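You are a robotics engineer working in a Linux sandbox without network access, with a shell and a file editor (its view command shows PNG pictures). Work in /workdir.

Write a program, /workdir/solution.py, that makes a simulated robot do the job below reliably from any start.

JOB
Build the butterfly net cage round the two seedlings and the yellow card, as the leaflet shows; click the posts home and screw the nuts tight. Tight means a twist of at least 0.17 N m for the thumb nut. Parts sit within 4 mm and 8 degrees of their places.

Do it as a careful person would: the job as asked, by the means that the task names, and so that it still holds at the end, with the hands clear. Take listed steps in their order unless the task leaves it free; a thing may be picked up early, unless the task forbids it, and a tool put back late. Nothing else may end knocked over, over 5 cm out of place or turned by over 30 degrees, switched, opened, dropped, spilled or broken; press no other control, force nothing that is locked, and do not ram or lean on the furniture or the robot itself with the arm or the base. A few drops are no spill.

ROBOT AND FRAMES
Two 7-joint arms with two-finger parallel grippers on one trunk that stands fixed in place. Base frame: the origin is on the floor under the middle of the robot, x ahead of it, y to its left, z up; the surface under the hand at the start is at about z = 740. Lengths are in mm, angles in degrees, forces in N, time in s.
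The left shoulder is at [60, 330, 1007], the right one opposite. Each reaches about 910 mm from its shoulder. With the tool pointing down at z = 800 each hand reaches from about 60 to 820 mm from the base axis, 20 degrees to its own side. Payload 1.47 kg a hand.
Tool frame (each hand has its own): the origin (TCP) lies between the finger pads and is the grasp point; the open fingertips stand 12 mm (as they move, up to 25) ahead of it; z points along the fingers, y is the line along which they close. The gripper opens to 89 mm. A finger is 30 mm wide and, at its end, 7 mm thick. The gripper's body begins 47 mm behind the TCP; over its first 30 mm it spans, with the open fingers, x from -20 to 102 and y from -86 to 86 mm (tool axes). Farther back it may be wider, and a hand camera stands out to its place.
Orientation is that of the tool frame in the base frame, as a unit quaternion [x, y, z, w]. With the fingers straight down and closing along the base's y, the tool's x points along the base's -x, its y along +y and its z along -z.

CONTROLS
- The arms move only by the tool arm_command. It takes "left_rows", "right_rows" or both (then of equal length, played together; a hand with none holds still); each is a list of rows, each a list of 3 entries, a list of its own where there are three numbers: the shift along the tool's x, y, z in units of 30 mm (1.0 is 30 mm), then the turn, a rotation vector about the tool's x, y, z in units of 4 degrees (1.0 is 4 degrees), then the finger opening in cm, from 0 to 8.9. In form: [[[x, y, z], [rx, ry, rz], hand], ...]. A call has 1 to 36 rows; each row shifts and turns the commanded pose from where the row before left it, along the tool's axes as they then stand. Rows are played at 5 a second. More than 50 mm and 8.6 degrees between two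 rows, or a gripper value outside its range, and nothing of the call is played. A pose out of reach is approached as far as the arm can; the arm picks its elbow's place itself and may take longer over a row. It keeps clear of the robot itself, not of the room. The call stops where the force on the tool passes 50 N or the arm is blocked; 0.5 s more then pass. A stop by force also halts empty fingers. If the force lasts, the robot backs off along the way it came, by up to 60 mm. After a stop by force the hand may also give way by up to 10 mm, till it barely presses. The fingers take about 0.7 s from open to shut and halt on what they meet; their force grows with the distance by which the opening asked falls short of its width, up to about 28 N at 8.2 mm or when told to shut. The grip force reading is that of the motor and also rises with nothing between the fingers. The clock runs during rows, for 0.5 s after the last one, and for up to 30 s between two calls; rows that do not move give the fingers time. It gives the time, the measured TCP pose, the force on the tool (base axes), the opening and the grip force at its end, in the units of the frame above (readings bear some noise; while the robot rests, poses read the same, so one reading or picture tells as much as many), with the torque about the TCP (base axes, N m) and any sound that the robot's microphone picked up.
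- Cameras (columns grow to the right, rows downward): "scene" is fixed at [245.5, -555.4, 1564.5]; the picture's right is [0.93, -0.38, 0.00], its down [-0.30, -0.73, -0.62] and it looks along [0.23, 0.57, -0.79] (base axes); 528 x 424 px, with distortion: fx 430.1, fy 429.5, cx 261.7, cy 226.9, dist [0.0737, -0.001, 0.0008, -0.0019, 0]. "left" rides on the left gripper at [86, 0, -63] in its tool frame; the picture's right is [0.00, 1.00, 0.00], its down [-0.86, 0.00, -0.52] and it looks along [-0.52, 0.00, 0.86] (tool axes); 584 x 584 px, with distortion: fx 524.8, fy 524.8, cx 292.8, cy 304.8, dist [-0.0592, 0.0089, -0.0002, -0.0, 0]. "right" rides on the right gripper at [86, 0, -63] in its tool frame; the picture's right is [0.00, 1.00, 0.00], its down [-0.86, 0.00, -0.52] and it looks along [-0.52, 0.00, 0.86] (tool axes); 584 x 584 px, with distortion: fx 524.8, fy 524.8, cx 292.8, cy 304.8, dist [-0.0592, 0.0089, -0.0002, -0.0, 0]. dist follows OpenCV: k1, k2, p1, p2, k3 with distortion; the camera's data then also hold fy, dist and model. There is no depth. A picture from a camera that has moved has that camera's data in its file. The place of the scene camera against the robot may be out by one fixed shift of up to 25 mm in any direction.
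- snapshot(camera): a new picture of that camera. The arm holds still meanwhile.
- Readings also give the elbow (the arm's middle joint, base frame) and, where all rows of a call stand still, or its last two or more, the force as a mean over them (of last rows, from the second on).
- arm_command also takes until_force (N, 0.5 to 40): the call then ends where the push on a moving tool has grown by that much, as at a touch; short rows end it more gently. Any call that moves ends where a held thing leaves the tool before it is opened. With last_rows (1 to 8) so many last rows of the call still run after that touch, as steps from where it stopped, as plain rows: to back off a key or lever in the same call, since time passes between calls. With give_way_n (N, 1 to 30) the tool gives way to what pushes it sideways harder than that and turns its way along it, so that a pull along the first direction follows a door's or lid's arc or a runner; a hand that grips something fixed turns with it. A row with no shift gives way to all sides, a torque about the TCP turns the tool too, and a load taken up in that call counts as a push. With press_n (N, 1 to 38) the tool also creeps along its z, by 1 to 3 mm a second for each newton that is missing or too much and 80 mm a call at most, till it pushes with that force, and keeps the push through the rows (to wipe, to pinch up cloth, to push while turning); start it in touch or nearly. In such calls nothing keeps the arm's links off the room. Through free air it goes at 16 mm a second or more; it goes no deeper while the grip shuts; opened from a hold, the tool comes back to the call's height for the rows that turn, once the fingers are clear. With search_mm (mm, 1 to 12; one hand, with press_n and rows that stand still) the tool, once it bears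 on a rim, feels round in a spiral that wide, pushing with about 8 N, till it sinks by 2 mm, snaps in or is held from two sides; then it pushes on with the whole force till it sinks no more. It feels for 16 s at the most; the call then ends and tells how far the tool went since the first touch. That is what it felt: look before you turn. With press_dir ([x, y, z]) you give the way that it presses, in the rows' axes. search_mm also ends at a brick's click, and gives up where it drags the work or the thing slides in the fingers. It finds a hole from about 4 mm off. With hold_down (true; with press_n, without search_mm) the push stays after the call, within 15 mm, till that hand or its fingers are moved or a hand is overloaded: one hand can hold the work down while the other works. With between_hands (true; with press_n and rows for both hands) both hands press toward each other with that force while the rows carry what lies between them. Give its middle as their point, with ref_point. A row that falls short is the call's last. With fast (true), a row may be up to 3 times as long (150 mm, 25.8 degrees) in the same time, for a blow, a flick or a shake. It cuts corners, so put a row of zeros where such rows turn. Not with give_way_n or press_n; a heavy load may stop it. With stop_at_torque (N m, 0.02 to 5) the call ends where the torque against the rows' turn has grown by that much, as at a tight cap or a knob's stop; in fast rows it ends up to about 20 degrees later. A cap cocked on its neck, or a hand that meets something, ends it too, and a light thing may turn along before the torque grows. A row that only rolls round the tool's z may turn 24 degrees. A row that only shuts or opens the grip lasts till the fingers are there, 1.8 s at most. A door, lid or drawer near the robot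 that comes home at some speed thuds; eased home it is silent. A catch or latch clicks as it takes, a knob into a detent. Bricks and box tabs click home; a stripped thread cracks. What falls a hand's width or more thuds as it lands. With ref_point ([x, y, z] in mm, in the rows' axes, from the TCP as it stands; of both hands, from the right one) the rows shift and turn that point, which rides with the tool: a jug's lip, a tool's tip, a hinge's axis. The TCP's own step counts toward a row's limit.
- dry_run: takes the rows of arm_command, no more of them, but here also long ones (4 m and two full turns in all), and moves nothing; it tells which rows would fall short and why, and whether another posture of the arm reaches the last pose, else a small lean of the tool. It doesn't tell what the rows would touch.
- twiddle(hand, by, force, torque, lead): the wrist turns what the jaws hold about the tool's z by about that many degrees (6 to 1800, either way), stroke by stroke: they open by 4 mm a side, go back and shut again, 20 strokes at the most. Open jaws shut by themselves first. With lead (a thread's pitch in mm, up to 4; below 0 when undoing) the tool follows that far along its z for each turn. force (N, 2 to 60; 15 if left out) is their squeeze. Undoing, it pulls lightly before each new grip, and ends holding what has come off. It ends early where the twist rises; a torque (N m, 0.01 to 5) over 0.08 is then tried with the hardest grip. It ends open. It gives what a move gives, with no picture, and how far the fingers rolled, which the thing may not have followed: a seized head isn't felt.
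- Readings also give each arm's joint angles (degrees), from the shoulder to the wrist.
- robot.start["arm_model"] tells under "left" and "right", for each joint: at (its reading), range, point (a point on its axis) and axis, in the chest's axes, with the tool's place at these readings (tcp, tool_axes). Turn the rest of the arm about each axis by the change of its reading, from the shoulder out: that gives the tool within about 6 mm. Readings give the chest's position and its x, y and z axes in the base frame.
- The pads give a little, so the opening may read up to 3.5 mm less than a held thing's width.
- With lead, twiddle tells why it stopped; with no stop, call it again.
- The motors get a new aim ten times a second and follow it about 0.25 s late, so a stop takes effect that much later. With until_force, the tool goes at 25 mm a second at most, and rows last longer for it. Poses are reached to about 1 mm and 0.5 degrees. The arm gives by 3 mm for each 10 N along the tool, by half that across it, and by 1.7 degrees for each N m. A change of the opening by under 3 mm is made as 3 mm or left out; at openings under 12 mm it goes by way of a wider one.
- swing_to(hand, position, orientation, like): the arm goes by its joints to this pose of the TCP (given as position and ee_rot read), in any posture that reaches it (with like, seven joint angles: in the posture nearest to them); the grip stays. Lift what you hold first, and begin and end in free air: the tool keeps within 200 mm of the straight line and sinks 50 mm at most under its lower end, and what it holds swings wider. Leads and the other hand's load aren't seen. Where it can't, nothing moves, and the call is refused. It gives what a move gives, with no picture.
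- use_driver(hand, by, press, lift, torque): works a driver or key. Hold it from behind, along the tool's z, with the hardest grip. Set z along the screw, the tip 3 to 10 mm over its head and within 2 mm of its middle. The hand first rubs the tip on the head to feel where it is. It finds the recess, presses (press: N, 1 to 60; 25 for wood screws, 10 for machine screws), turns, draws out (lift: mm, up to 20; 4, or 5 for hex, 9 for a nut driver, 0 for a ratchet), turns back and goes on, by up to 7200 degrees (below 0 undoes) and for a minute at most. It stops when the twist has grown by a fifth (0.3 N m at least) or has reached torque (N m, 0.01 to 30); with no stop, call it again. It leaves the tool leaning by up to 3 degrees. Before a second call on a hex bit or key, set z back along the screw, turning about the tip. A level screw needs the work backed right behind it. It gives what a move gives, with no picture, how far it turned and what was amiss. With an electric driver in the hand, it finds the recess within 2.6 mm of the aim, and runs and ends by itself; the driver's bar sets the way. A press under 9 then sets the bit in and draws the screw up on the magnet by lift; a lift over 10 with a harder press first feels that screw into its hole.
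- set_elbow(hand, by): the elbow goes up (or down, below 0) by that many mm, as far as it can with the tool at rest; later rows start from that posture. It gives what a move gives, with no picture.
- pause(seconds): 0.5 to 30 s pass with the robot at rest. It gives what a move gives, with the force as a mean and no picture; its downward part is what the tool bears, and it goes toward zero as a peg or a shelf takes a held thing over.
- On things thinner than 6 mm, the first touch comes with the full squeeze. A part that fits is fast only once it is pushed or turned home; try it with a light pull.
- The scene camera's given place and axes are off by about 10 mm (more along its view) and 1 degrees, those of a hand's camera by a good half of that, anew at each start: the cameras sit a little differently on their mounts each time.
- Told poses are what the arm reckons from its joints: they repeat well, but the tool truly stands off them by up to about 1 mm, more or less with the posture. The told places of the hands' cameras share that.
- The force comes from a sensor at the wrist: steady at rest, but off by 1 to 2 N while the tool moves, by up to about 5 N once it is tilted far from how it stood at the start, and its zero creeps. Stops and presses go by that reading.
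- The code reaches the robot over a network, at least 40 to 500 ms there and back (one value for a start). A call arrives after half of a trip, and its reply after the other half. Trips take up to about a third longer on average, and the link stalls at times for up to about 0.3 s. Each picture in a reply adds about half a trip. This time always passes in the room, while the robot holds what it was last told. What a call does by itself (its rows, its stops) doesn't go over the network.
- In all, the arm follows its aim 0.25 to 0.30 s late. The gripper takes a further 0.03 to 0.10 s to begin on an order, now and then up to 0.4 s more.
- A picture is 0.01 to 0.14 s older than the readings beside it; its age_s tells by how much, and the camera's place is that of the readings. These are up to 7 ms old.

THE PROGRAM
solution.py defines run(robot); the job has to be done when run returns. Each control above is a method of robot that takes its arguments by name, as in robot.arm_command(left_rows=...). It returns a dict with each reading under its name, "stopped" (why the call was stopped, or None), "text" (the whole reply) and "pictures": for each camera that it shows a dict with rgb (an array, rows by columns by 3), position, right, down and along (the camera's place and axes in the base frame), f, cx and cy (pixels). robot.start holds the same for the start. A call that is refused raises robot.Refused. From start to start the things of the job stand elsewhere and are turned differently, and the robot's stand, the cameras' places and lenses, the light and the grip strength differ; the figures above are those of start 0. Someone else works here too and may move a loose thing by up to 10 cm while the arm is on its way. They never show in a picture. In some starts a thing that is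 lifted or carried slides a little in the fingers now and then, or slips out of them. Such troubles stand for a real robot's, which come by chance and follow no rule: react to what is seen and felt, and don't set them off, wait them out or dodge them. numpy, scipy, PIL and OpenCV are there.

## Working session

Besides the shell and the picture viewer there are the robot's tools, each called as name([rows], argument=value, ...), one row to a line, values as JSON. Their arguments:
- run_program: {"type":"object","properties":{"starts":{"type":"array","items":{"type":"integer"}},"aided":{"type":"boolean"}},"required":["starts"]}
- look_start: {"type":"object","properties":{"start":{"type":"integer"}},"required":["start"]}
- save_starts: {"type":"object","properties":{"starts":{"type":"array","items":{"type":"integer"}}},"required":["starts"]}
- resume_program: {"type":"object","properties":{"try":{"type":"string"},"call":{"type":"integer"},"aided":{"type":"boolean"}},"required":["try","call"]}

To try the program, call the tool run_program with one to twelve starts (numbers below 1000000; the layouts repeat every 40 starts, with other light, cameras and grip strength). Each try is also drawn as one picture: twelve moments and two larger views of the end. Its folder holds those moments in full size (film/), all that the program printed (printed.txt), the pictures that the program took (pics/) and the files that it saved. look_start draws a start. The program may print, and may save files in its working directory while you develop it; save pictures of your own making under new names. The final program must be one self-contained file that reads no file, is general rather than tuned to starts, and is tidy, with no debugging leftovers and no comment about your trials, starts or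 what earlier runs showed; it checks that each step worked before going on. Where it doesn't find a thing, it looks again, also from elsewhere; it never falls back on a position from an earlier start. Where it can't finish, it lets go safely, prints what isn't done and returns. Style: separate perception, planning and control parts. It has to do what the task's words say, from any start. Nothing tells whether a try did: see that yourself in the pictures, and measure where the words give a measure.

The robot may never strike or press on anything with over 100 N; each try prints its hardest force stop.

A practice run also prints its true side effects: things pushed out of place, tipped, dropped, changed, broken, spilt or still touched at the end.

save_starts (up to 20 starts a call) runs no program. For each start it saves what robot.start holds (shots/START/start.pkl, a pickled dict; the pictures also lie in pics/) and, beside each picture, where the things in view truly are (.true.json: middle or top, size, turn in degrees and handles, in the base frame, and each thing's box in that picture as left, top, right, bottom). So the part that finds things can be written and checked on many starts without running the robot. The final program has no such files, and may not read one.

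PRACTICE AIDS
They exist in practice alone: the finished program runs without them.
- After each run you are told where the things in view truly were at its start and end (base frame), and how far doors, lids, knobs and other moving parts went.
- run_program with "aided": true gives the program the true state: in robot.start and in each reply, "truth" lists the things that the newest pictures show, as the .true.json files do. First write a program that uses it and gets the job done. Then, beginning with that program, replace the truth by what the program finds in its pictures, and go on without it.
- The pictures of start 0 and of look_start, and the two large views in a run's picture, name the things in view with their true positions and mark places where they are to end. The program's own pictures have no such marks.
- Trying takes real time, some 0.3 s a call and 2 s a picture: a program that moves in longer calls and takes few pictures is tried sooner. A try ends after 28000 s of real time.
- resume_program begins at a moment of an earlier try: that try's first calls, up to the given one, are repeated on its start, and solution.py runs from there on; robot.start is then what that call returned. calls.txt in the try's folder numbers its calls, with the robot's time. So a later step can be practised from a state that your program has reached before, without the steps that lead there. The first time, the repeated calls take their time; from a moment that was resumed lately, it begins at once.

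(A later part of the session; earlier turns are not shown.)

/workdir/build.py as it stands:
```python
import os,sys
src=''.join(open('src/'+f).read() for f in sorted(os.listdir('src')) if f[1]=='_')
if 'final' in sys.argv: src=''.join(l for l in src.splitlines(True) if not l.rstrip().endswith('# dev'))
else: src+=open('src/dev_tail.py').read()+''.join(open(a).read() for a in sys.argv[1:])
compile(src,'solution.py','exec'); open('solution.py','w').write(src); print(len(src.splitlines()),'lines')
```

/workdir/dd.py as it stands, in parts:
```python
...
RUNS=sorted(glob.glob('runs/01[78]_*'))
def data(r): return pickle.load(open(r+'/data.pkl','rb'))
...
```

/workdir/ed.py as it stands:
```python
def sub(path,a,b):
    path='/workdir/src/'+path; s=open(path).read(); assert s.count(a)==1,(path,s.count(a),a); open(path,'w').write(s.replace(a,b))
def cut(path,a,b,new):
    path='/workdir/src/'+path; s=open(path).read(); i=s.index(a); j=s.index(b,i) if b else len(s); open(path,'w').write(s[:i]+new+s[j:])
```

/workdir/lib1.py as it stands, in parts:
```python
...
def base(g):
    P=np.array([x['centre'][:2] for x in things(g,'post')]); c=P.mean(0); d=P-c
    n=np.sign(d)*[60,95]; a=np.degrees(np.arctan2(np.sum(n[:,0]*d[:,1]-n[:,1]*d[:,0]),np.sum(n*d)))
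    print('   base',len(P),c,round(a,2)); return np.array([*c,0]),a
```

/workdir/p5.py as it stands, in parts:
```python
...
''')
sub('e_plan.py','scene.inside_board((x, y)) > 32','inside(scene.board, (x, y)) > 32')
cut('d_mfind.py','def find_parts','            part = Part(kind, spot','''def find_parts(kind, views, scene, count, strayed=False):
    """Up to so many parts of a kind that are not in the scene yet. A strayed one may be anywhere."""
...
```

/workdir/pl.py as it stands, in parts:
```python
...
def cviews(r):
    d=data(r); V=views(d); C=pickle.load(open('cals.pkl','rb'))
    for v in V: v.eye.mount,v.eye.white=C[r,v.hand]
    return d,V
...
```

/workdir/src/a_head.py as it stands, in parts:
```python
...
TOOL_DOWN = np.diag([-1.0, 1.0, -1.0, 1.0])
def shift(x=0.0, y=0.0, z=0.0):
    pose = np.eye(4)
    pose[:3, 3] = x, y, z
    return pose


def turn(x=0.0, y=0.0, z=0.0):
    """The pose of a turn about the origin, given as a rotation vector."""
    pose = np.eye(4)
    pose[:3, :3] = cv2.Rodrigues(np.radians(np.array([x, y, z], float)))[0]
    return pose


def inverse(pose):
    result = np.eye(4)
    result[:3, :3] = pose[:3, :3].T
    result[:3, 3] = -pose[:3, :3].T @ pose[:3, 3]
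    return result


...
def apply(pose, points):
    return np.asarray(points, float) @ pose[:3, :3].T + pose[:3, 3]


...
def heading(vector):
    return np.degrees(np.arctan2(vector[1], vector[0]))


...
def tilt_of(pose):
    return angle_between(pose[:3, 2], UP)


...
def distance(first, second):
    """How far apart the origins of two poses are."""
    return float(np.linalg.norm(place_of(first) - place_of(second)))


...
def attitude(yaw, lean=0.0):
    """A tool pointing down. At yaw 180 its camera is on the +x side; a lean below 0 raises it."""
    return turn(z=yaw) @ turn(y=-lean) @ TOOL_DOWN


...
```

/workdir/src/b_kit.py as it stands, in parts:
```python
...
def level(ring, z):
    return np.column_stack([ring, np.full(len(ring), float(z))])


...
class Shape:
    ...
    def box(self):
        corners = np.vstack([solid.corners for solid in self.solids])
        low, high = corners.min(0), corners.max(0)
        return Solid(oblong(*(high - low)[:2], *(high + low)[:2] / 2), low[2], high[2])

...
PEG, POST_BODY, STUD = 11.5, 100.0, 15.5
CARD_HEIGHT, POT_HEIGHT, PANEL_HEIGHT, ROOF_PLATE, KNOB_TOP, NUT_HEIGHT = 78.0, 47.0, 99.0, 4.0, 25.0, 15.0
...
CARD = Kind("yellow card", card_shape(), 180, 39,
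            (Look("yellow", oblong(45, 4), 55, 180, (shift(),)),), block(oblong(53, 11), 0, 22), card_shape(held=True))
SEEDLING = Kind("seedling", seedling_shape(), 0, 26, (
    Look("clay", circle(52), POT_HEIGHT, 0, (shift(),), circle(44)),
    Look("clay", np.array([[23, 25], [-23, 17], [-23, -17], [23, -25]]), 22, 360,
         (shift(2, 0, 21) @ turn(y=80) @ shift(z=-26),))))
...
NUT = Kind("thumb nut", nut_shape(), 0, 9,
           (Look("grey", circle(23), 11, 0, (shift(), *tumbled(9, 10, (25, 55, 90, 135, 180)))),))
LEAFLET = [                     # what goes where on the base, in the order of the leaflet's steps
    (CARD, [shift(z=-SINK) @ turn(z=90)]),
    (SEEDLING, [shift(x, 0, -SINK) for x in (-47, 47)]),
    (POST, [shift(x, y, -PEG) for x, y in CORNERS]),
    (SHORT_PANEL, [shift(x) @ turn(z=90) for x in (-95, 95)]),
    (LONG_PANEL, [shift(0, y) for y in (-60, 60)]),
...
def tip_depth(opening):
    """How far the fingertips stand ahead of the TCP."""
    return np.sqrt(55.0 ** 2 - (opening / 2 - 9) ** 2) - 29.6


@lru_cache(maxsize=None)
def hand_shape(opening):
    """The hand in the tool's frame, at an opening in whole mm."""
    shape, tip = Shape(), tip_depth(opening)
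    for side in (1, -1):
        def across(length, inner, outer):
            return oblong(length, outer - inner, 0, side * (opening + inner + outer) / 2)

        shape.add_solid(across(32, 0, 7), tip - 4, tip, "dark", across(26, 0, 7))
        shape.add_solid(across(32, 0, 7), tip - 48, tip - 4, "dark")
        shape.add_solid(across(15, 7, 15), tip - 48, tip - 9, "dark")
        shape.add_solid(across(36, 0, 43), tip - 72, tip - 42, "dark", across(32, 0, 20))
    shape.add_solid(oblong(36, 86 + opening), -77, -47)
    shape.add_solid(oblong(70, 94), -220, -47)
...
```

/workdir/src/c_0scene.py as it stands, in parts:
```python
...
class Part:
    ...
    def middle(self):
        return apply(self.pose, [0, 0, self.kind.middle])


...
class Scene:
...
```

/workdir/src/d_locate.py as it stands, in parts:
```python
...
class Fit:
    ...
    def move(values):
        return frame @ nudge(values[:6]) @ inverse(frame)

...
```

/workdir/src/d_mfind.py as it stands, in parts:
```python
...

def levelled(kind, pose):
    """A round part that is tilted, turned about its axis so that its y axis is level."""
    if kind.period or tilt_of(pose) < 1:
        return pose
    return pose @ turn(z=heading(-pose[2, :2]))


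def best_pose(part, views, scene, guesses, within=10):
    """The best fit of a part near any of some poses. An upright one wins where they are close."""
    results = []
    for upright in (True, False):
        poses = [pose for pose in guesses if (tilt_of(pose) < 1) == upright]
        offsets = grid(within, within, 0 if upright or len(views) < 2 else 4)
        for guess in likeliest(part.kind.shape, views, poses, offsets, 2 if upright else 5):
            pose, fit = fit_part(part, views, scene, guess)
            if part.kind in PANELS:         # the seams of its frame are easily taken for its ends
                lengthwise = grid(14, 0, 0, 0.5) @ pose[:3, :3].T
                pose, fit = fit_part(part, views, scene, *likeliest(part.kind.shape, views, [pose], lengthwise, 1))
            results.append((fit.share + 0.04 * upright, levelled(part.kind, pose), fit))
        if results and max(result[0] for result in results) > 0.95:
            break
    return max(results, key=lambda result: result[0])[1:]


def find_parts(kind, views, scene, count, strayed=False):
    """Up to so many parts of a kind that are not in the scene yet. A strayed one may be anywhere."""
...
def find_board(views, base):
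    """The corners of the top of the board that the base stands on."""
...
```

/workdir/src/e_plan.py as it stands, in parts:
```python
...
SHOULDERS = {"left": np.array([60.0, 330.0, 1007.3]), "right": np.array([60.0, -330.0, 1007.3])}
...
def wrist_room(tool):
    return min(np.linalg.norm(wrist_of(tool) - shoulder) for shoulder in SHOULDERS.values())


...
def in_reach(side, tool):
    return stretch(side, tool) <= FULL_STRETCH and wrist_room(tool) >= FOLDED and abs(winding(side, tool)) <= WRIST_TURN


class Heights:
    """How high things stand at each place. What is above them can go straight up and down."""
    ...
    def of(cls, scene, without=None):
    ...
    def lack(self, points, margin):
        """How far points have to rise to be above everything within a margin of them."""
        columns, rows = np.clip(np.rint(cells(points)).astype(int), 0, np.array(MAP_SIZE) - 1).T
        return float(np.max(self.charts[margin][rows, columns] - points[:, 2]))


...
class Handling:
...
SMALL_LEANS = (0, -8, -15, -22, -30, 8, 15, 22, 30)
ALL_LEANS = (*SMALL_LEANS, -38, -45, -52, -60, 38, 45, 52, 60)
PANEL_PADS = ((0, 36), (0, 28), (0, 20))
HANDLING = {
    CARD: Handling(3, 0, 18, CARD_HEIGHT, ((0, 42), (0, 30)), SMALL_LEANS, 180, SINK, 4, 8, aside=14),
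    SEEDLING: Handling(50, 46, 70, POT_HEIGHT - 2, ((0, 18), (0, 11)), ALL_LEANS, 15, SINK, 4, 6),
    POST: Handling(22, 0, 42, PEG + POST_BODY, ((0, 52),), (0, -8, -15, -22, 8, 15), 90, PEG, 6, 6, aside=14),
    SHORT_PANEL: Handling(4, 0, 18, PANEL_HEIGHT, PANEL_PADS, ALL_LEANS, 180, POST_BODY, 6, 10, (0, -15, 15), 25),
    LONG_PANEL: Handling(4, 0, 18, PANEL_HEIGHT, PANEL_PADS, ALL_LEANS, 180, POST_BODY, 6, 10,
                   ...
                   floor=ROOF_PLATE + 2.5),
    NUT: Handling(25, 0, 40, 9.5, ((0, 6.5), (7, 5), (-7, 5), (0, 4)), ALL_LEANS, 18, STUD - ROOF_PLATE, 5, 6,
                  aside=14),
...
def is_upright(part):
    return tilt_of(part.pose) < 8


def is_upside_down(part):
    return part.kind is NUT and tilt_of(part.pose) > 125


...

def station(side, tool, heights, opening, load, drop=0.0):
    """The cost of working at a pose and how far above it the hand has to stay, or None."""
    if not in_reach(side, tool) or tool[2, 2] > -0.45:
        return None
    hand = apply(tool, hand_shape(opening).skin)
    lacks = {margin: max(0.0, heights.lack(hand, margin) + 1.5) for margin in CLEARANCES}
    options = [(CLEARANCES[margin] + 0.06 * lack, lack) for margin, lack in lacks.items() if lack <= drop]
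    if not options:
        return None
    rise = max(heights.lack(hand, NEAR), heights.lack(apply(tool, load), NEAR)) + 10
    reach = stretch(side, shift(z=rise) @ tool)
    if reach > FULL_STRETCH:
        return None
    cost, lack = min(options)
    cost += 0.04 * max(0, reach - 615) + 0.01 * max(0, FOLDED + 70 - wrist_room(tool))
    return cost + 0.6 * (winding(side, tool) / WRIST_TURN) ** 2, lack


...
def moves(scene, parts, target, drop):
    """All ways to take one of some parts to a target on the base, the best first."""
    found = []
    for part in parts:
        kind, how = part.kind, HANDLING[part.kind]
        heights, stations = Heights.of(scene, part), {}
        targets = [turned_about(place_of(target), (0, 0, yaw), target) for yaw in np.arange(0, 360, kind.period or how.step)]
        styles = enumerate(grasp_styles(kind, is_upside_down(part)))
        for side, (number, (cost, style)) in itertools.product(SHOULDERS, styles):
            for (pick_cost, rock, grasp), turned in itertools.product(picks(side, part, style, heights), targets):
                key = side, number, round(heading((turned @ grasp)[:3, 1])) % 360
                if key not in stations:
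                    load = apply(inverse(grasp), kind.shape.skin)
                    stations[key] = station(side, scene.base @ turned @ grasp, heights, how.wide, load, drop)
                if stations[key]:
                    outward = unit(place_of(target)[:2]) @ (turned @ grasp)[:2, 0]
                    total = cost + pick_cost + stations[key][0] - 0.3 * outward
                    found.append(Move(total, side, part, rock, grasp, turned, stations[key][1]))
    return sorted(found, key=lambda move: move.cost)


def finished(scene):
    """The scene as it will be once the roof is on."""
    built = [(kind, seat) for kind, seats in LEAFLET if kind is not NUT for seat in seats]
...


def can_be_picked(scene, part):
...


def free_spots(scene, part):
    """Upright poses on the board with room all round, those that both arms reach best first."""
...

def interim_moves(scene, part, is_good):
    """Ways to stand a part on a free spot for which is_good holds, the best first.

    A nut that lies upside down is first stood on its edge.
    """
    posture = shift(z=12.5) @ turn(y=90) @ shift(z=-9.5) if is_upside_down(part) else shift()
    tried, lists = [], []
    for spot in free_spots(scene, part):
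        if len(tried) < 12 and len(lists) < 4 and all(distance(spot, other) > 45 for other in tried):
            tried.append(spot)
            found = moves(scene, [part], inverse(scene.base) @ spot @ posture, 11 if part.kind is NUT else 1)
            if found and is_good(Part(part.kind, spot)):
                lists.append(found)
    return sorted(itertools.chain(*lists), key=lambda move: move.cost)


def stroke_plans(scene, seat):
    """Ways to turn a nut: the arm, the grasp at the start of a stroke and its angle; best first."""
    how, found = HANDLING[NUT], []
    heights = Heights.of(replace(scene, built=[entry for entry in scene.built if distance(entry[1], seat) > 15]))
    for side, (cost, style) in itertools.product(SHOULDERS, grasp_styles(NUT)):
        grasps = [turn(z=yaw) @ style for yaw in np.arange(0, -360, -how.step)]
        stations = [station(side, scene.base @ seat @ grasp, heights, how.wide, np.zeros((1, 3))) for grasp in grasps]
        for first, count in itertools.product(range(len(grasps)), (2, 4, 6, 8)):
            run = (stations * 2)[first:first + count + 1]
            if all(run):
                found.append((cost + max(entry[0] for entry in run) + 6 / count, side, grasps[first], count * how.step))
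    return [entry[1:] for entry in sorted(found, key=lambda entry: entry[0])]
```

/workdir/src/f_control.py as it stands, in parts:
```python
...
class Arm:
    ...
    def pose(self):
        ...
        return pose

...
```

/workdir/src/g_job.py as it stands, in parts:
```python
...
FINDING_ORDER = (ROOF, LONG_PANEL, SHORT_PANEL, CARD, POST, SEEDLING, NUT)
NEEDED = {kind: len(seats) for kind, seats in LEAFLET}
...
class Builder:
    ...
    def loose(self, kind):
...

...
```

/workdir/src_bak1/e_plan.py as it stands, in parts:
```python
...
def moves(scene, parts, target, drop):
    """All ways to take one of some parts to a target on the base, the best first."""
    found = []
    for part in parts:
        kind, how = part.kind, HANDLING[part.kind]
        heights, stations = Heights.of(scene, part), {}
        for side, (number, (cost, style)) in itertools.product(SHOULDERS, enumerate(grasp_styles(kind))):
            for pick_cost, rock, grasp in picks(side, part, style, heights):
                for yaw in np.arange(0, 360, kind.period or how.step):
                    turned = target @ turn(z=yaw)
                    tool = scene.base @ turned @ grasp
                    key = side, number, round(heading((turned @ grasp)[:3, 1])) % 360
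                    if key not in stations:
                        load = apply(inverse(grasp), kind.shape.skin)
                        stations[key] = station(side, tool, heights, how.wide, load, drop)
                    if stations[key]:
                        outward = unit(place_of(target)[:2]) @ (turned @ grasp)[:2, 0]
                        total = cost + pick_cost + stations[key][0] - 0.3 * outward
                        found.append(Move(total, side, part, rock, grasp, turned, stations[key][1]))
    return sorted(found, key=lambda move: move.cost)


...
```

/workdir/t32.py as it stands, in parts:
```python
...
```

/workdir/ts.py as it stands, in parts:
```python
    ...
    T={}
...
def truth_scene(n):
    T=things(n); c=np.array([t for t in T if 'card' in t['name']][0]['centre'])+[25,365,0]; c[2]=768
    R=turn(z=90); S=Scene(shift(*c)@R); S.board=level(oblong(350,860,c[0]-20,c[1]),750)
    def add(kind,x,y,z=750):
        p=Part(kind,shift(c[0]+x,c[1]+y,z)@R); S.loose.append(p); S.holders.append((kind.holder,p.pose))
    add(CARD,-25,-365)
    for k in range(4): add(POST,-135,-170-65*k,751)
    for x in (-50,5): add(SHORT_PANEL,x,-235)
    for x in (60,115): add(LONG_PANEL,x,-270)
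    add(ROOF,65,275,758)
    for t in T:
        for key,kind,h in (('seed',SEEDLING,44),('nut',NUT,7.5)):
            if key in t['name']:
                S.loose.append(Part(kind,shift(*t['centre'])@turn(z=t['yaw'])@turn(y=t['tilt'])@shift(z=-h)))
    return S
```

```bash
cd /workdir; python3 - <<'E'
s=open('ts.py').read()
s=s.replace("S.loose.append(Part(kind,shift(*t['centre'])@turn(z=t['yaw'])","""yaw=t['yaw']
                if kind is NUT and t['tilt']>5:
                    d=(np.array(t['centre'])-S.board.mean(0))[:2]; yaw=180 if abs(d[0])-175>abs(d[1])-430 else 90
                S.loose.append(Part(kind,shift(*t['centre'])@turn(z=yaw)""")
open('ts.py','w').write(s)
E
(python3 t32.py $(seq 0 2 39) > o1.txt 2>&1 &); python3 t32.py $(seq 1 2 39) > o2.txt 2>&1; sleep 25; cat o1.txt o2.txt | sed 's/np.float64//'
```

```text
0 nut 56 [348. 412. 747.] 421 [('l', (1.2), 432, 367)] 1
2 nut 90 [485. 418. 752.] 182 [('l', (2.3), 547, 339)] 1
10 seedling [563. 532. 756.] 141 [('l', (2.6), 635, 435)] 8
12 nut 90 [412. 209. 752.] 0 [] 1
12 nut 90 [410. 395. 752.] 0 [] 1
16 nut 90 [314. 280. 752.] 0 [] 0
18 nut 21 [312. 427. 743.] 97 [('l', (3.4), 234, 418)] 0
26 nut 90 [329. 478. 752.] 99 [('l', (2.4), 422, 325)] 0
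28 nut 22 [262. 381. 743.] 26 [('l', (3.9), 270, 379)] 0
28 nut 22 [262. 201. 743.] 172 [('r', (3.7), 294, 366)] 1
30 nut 50 [266. 338. 746.] 0 [] 1
32 nut 90 [412. -86. 752.] 108 [('r', (1.7), 293, 407)] 1
34 nut 22 [462. 438. 743.] 522 [('l', (1.1), 286, 560)] 1
34 nut 0 [456. 202. 740.] 176 [('l', (3.9), 247, 441)] 5
36 nut 0 [784.   7. 750.] 485 [('l', (1.8), 686, 543)] 2
36 nut 90 [460. 303. 752.] 0 [] 1
38 seedling [392. 469. 756.] 5 [('l', (2.8), 215, 536)] 4
1 nut 21 [462. 513. 743.] 520 [('l', (1.2), 325, 487)] 1
1 nut 0 [456. 188. 740.] 164 [('l', (3.9), 252, 404)] 5
7 nut 22 [311. 180. 743.] 380 [('r', (1.5), 231, 365)] 1
9 nut 0 [688.  89. 750.] 1612 [('r', (1.0), 646, 436)] 4
9 nut 90 [352.  57. 752.] 96 [('r', (1.8), 301, 308)] 1
11 nut 20 [460.  88. 743.] 1161 [('r', (0.7), 344, 479)] 2
13 nut 44 [364. -44. 745.] 738 [('r', (0.6), 314, 385)] 2
13 nut 44 [481. 369. 745.] 978 [('l', (0.6), 481, 382)] 2
13 nut 55 [366.  66. 747.] 812 [('r', (0.6), 293, 376)] 2
15 nut 22 [261. 216. 743.] 347 [('r', (2.3), 222, 327)] 1
17 nut 53 [486. 412. 747.] 877 [('l', (1.2), 527, 407)] 2
25 nut 57 [416. 224. 747.] 323 [('r', (2.4), 224, 406)] 1
27 seedling [405. 532. 755.] 293 [('l', (1.9), 590, 338)] 9
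27 nut 90 [406. 518. 752.] 134 [('l', (2.3), 502, 317)] 1
29 seedling [292. 467. 756.] 240 [('l', (1.4), 440, 388)] 9
31 nut 60 [532. 462. 748.] 736 [('l', (1.3), 609, 518)] 2
35 nut 0 [366. 374. 740.] 72 [('l', (4.1), 379, 409)] 3
37 nut 22 [411.  39. 743.] 1207 [('r', (0.7), 381, 496)] 2
37 nut 21 [412. 257. 743.] 565 [('r', (1.6), 231, 501)] 1
```

```bash
cd /workdir; python3 - <<'E'
from ed import *
cut('e_plan.py','def is_upside_down','def station','''@lru_cache(maxsize=None)
def grasp_styles(kind):
    """Ways to hold a part: a cost and the tool's pose in the part's frame, camera towards +x."""
    how, styles = HANDLING[kind], []
    for lean, (x, depth), (number, offset) in itertools.product(how.leans, how.pads, enumerate(how.offsets)):
        pad = shift(x, 0, tip_depth(how.width) - depth)
        style = shift(offset, 0, how.height) @ attitude(180, lean) @ inverse(pad)
        if apply(style, hand_shape(how.width).skin)[:, 2].min() >= how.floor:
            styles.append((abs(lean) * (0.04 if lean > 0 else 0.03) + 0.12 * (how.depth - depth) + 0.3 * number, style))
    return styles


''')
sub('e_plan.py','''        styles = enumerate(grasp_styles(kind, is_upside_down(part)))
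        for side, (number, (cost, style)) in itertools.product(SHOULDERS, styles):''','''        for side, (number, (cost, style)) in itertools.product(SHOULDERS, enumerate(grasp_styles(kind))):''')
sub('e_plan.py','''ALL_LEANS = (*SMALL_LEANS, -38, -45, -52, -60, 38, 45, 52, 60)
''','''ALL_LEANS = (*SMALL_LEANS, -38, -45, -52, -60, 38, 45, 52, 60)
ANY_LEANS = (*ALL_LEANS, *range(-135, -74, 15), *range(75, 136, 15))
''')
sub('e_plan.py','(0, 4)), ALL_LEANS, 18,','(0, 4)), ANY_LEANS, 18,')
cut('e_plan.py','def interim_moves','def stroke_plans','''def interim_moves(scene, part, is_good):
    """Ways to stand a part on a free spot for which is_good holds, the best first.

    Where that cannot be done with a nut in one go, it is first stood on its edge.
    """
    spots = []
    for spot in free_spots(scene, part):
        if len(spots) < 12 and all(distance(spot, other) > 45 for other in spots):
            spots.append(spot)
    for posture in (shift(), ON_EDGE) if part.kind is NUT else (shift(),):
        lists = (moves(scene, [part], inverse(scene.base) @ spot @ posture, 11 if part.kind is NUT else 1)
                 for spot in spots if is_good(Part(part.kind, spot)))
        yield from sorted(itertools.chain(*itertools.islice(filter(None, lists), 3)), key=lambda move: move.cost)


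''')
sub('e_plan.py','HANDLING = {','ON_EDGE = shift(z=12.2) @ turn(y=90) @ shift(z=-9.5)     # a nut\'s pose over the ground\nHANDLING = {')
E
cat > t34.py <<'E'
from pl import *
import time
def surveyed(r):
    d,V=cviews(r); V=[v for v in V if v.tag in('survey','overview')]
    bx,by,_=d['base']; S=Scene(shift(bx,by,768)@turn(z=90)); S.board=find_board(V,S.base)
    for kind in FINDING_ORDER:
        for p in find_parts(kind,V,S,NEEDED[kind]):
            S.loose.append(p)
            if kind.holder: S.holders.append((kind.holder,p.pose))
    return S
def tell(tag,p,M,S,t):
    m=next(iter(M),None)
    print(tag,p.kind.name,round(tilt_of(p.pose)),p.middle.round(),p.pose[:3,2].round(1),m and (m.side[0],round(float(m.cost),1),int(wrist_room(m.pick)),int(wrist_room(S.base@m.target@m.grasp)),round(tilt_of(m.target))),round(time.time()-t),flush=True)
if __name__=='__main__':
  for r in RUNS[int(sys.argv[1])::2]:
    S=surveyed(r)
    for p in list(S.loose):
        if p.kind is SEEDLING and not is_upright(p):
            t=time.time(); seat=LEAFLET[1][1][0]; tell(r,p,interim_moves(S,p,lambda q:moves(S,[q],seat,0)),S,t)
    S.loose=[p for p in S.loose if p.kind not in (CARD,SEEDLING)]; S.built=[(k,s) for k,ss in LEAFLET[:2] for s in ss]
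    later=finished(S)
    for p in later.loose:
        if not is_upright(p) or not can_be_picked(later,p):
            t=time.time(); tell(r,p,interim_moves(S,p,lambda q:can_be_picked(later,q)),S,t)
E
(python3 t34.py 0 > o1.txt 2>&1 &); python3 t34.py 1 > o2.txt 2>&1; sleep 40; cat o1.txt o2.txt
```

```text
runs/017_start69 seedling 81 [336. 448. 760.] [-0.   1.   0.2] ('l', 1.5, 393, 389, 0) 8
runs/018_start49 thumb nut 0 [687.  89. 759.] [0. 0. 1.] ('l', 1.4, 546, 409, 0) 4
runs/018_start49 thumb nut 89 [343.  58. 751.] [-1.   0.1  0. ] ('l', 1.9, 284, 364, 0) 1
runs/018_start52 thumb nut 89 [402. 209. 750.] [-1.   0.1  0. ] None 2
runs/018_start52 thumb nut 90 [401. 395. 750.] [-1. -0.  0.] None 2
runs/018_start66 thumb nut 90 [328. 487. 748.] [-0.1  1.   0. ] ('l', 2.3, 385, 405, 90) 2
runs/018_start70 thumb nut 51 [259. 339. 751.] [-0.8 -0.   0.6] None 2
runs/018_start78 seedling 79 [349. 449. 759.] [-0.   1.   0.2] ('l', 1.5, 400, 401, 0) 6
runs/018_start50 seedling 81 [587. 490. 760.] [0.5 0.8 0.2] ('l', 1.7, 687, 451, 0) 7
runs/018_start53 thumb nut 45 [357. -43. 748.] [-0.6  0.4  0.7] None 4
runs/018_start53 thumb nut 86 [360.  67. 753.] [-1.   0.   0.1] ('r', 2.2, 289, 354, 0) 1
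runs/018_start53 thumb nut 46 [480. 375. 749.] [0.2 0.7 0.7] None 2
runs/018_start67 seedling 81 [445. 540. 760.] [-0.3  1.   0.1] None 13
runs/018_start67 thumb nut 91 [406. 527. 752.] [ 0.5  0.9 -0. ] None 1
runs/018_start76 thumb nut 0 [784.   7. 759.] [0. 0. 1.] ('l', 1.7, 685, 542, 0) 1
runs/018_start76 thumb nut 88 [452. 302. 749.] [-1.  -0.3  0. ] ('r', 4.4, 224, 479, 0) 0
```

```bash
cd /workdir; cat > t35.py <<'E'
from t34 import *
for n in (52,70,53,67,66):
    r='runs/018_start%d'%n; S=surveyed(r); print(n,S.board.round(1).tolist())
    pickle.dump(dict(base=S.base,board=S.board,loose=[(p.kind.name,p.pose) for p in S.loose]),open('/tmp/S%d.pkl'%n,'wb'))
    print([(t['name'][:5],t['centre'],t['tilt'],t['foot_top_z']) for t in data(r)['things'] if t['tilt']>5])
    for p in S.loose:
        if is_upright(p): continue
        H=Heights.of(S,p); how=HANDLING[p.kind]; L=[]
        for side in SHOULDERS:
          for c,st in grasp_styles(p.kind):
            for yaw in (0,180):
                T=p.pose@turn(z=yaw)@st
                if T[2,2]<-.45 and in_reach(side,T): L.append((round(H.lack(apply(T,hand_shape(how.wide).skin),2)+1.5,1),side[0],round(float(c),1),round(tilt_of(T@TOOL_DOWN))))
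        print('  ',p.kind.name,p.middle.round(1),round(tilt_of(p.pose)),'lowest',apply(p.pose,p.kind.shape.skin)[:,2].min().round(1),sorted(L)[:5])
E
python3 t35.py
```

```text
52 [[420.0, -350.0, 750.0], [768.0, -350.0, 750.0], [768.0, 510.0, 750.0], [420.0, 510.0, 750.0]]
[('thumb', [404.0, 209.0, 752.0], 90, [735.0, 768.0]), ('thumb', [402.0, 395.0, 752.0], 90, [735.0, 768.0])]
   thumb nut [402.4 209.4 749.8] 89 lowest 737.6 [(-4.2, 'l', 3.8, 1), (-4.2, 'r', 3.8, 1), (-2.8, 'l', 4.4, 16), (-2.8, 'r', 4.4, 16), (-1.8, 'l', 5.0, 31)]
   thumb nut [401.  395.4 749.9] 90 lowest 737.8 [(-5.4, 'l', 3.9, 0), (-4.4, 'l', 3.8, 0), (-3.0, 'l', 4.4, 15), (-2.9, 'l', 3.6, 0), (-2.3, 'l', 3.3, 15)]
70 [[270.0, 462.0, 750.0], [270.0, -400.0, 750.0], [620.0, -400.0, 750.0], [620.0, 462.0, 750.0]]
[('thumb', [260.0, 338.0, 751.0], 50, [734.0, 768.0])]
   thumb nut [259.3 339.  750.5] 51 lowest 738.0 [(2.1, 'r', 2.0, 9), (5.7, 'r', 2.1, 9), (8.1, 'r', 1.8, 9), (15.3, 'r', 2.0, 9), (37.5, 'l', 2.6, 9)]
53 [[370.0, -500.0, 750.0], [720.0, -500.0, 750.0], [720.0, 360.0, 750.0], [370.0, 360.0, 750.0]]
[('thumb', [359.0, -44.0, 750.0], 44, [734.0, 767.0]), ('thumb', [481.0, 374.0, 750.0], 44, [734.0, 767.0]), ('thumb', [360.0, 66.0, 751.0], 55, [734.0, 769.0])]
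   thumb nut [356.8 -43.1 748. ] 45 lowest 735.9 [(6.1, 'l', 2.1, 0), (6.1, 'r', 1.6, 0), (6.1, 'r', 2.1, 0), (6.9, 'l', 1.8, 7), (6.9, 'r', 1.4, 7)]
   thumb nut [359.5  67.4 752.7] 86 lowest 740.2 [(-3.8, 'l', 1.7, 48), (-3.8, 'r', 1.7, 48), (-3.7, 'l', 1.4, 56), (-3.7, 'r', 1.4, 56), (-2.8, 'l', 2.0, 41)]
   thumb nut [480.2 375.4 749. ] 46 lowest 736.8 [(2.3, 'l', 0.8, 31), (2.5, 'l', 0.5, 38), (3.0, 'l', 1.0, 24), (3.2, 'l', 0.4, 38), (3.8, 'l', 0.6, 31)]
67 [[368.0, -350.0, 750.0], [718.0, -350.0, 750.0], [718.0, 512.0, 750.0], [368.0, 512.0, 750.0]]
[('cauli', [442.0, 555.0, 763.0], 80, [723.0, 804.0]), ('thumb', [406.0, 525.0, 752.0], 90, [735.0, 768.0])]
   seedling [444.8 539.6 759.8] 81 lowest 737.2 [(1.1, 'l', 1.7, 59), (2.4, 'l', 2.0, 51), (3.7, 'l', 2.4, 43), (4.7, 'l', 2.2, 36), (4.7, 'l', 2.6, 36)]
   thumb nut [405.7 526.8 751.7] 91 lowest 739.4 [(37.6, 'l', 4.3, 44), (38.2, 'l', 3.9, 29), (38.6, 'l', 3.4, 14), (39.0, 'l', 3.8, 29), (39.1, 'l', 3.0, 1)]
66 [[270.0, -400.0, 750.0], [618.0, -400.0, 750.0], [618.0, 460.0, 750.0], [270.0, 460.0, 750.0]]
[('thumb', [329.0, 486.0, 752.0], 90, [735.0, 768.0])]
   thumb nut [327.9 487.5 748.3] 90 lowest 736.1 [(-3.7, 'l', 3.0, 0), (-2.8, 'l', 2.9, 0), (-2.7, 'l', 2.9, 0), (-1.4, 'l', 2.4, 15), (-1.4, 'l', 3.3, 15)]
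```

```bash
cd /workdir; python3 - <<'E'
from ed import *
sub('d_mfind.py','''def levelled(kind, pose):
    """A round part that is tilted, turned about its axis so that its y axis is level."""
    if kind.period or tilt_of(pose) < 1:
        return pose
    return pose @ turn(z=heading(-pose[2, :2]))
''','''def settled(kind, pose, scene):
    """A tilted part, raised out of the ground and, if round, turned about its axis so that its y axis is level."""
    if tilt_of(pose) < 1:
        return pose
    ground = min(map(scene.ground, apply(pose, kind.shape.box.corners)))
    raised = shift(z=max(0, ground - apply(pose, kind.shape.skin)[:, 2].min())) @ pose
    return raised if kind.period else raised @ turn(z=heading(-pose[2, :2]))
''')
sub('d_mfind.py','levelled(part.kind, pose)','settled(part.kind, pose, scene)')
sub('e_plan.py','(shift(), ON_EDGE) if','(shift(), ON_EDGE, ON_EDGE @ turn(z=180)) if')
sub('e_plan.py','''NUT: Handling(25, 0, 40, 9.5, ((0, 6.5), (7, 5), (-7, 5), (0, 4)), ANY_LEANS, 18, STUD - ROOF_PLATE, 5, 6,
                  aside=14),''','''NUT: Handling(25, 0, 40, 9.5, ((0, 6.5), (7, 5), (-7, 5), (0, 4), (10.5, 4), (-10.5, 4)), ANY_LEANS, 18,
                  STUD - ROOF_PLATE, 5, 6, aside=14),''')
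sub('e_plan.py','''            styles.append((abs(lean) * (0.04 if lean > 0 else 0.03) + 0.12 * (how.depth - depth) + 0.3 * number, style))''','''            cost = abs(lean) * (0.04 if lean > 0 else 0.03) + 0.12 * (how.depth - depth) + 0.3 * number
            styles.append((cost + 0.3 * max(0, abs(x) - 7), style))''')
E
(python3 t34.py 0 > o1.txt 2>&1 &); python3 t34.py 1 > o2.txt 2>&1; sleep 40; cat o1.txt o2.txt
```

```text
runs/017_start69 seedling 81 [336. 448. 762.] [-0.   1.   0.2] ('l', 1.5, 393, 389, 0) 7
runs/018_start49 thumb nut 0 [687.  89. 759.] [0. 0. 1.] ('l', 1.4, 546, 409, 0) 6
runs/018_start49 thumb nut 89 [343.  58. 752.] [-1.   0.1  0. ] ('l', 1.9, 284, 364, 0) 2
runs/018_start52 thumb nut 89 [402. 209. 752.] [-1.   0.1  0. ] ('l', 3.0, 218, 374, 90) 5
runs/018_start52 thumb nut 90 [401. 395. 752.] [-1. -0.  0.] ('l', 3.2, 224, 430, 90) 4
runs/018_start66 thumb nut 90 [328. 487. 752.] [-0.1  1.   0. ] ('l', 2.5, 413, 325, 0) 1
runs/018_start70 thumb nut 51 [259. 339. 753.] [-0.8 -0.   0.6] ('r', 5.4, 231, 406, 0) 0
runs/018_start78 seedling 79 [349. 449. 762.] [-0.   1.   0.2] ('l', 1.5, 400, 401, 0) 6
runs/018_start50 seedling 81 [587. 490. 763.] [0.5 0.8 0.2] ('l', 1.7, 686, 451, 0) 6
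runs/018_start53 thumb nut 45 [357. -43. 752.] [-0.6  0.4  0.7] None 8
runs/018_start53 thumb nut 86 [360.  67. 753.] [-1.   0.   0.1] ('r', 2.2, 289, 354, 0) 1
runs/018_start53 thumb nut 46 [480. 375. 752.] [0.2 0.7 0.7] ('l', 2.3, 507, 432, 0) 1
runs/018_start67 seedling 81 [445. 540. 763.] [-0.3  1.   0.1] ('l', 4.4, 559, 436, 0) 6
runs/018_start67 thumb nut 91 [406. 527. 752.] [ 0.5  0.9 -0. ] None 3
runs/018_start76 thumb nut 0 [784.   7. 759.] [0. 0. 1.] ('l', 1.7, 685, 542, 0) 2
runs/018_start76 thumb nut 88 [452. 302. 752.] [-1.  -0.3  0. ] ('r', 2.9, 222, 479, 0) 1
```

```bash
cd /workdir && python3 build.py && wc -l src/*.py solution.py && ls runs | tail -5
```

```text
2128 lines
   107 src/a_head.py
   296 src/b_kit.py
    95 src/c_0scene.py
   234 src/c_edges.py
    64 src/d_locate.py
   166 src/d_mfind.py
    55 src/d_nheld.py
    60 src/dev_collect.py
    32 src/dev_tail.py
   298 src/e_plan.py
   211 src/f_control.py
   570 src/g_job.py
  2128 solution.py
  4316 total
034_start106
034_start107
034_start108
034_start109
035_start106
```

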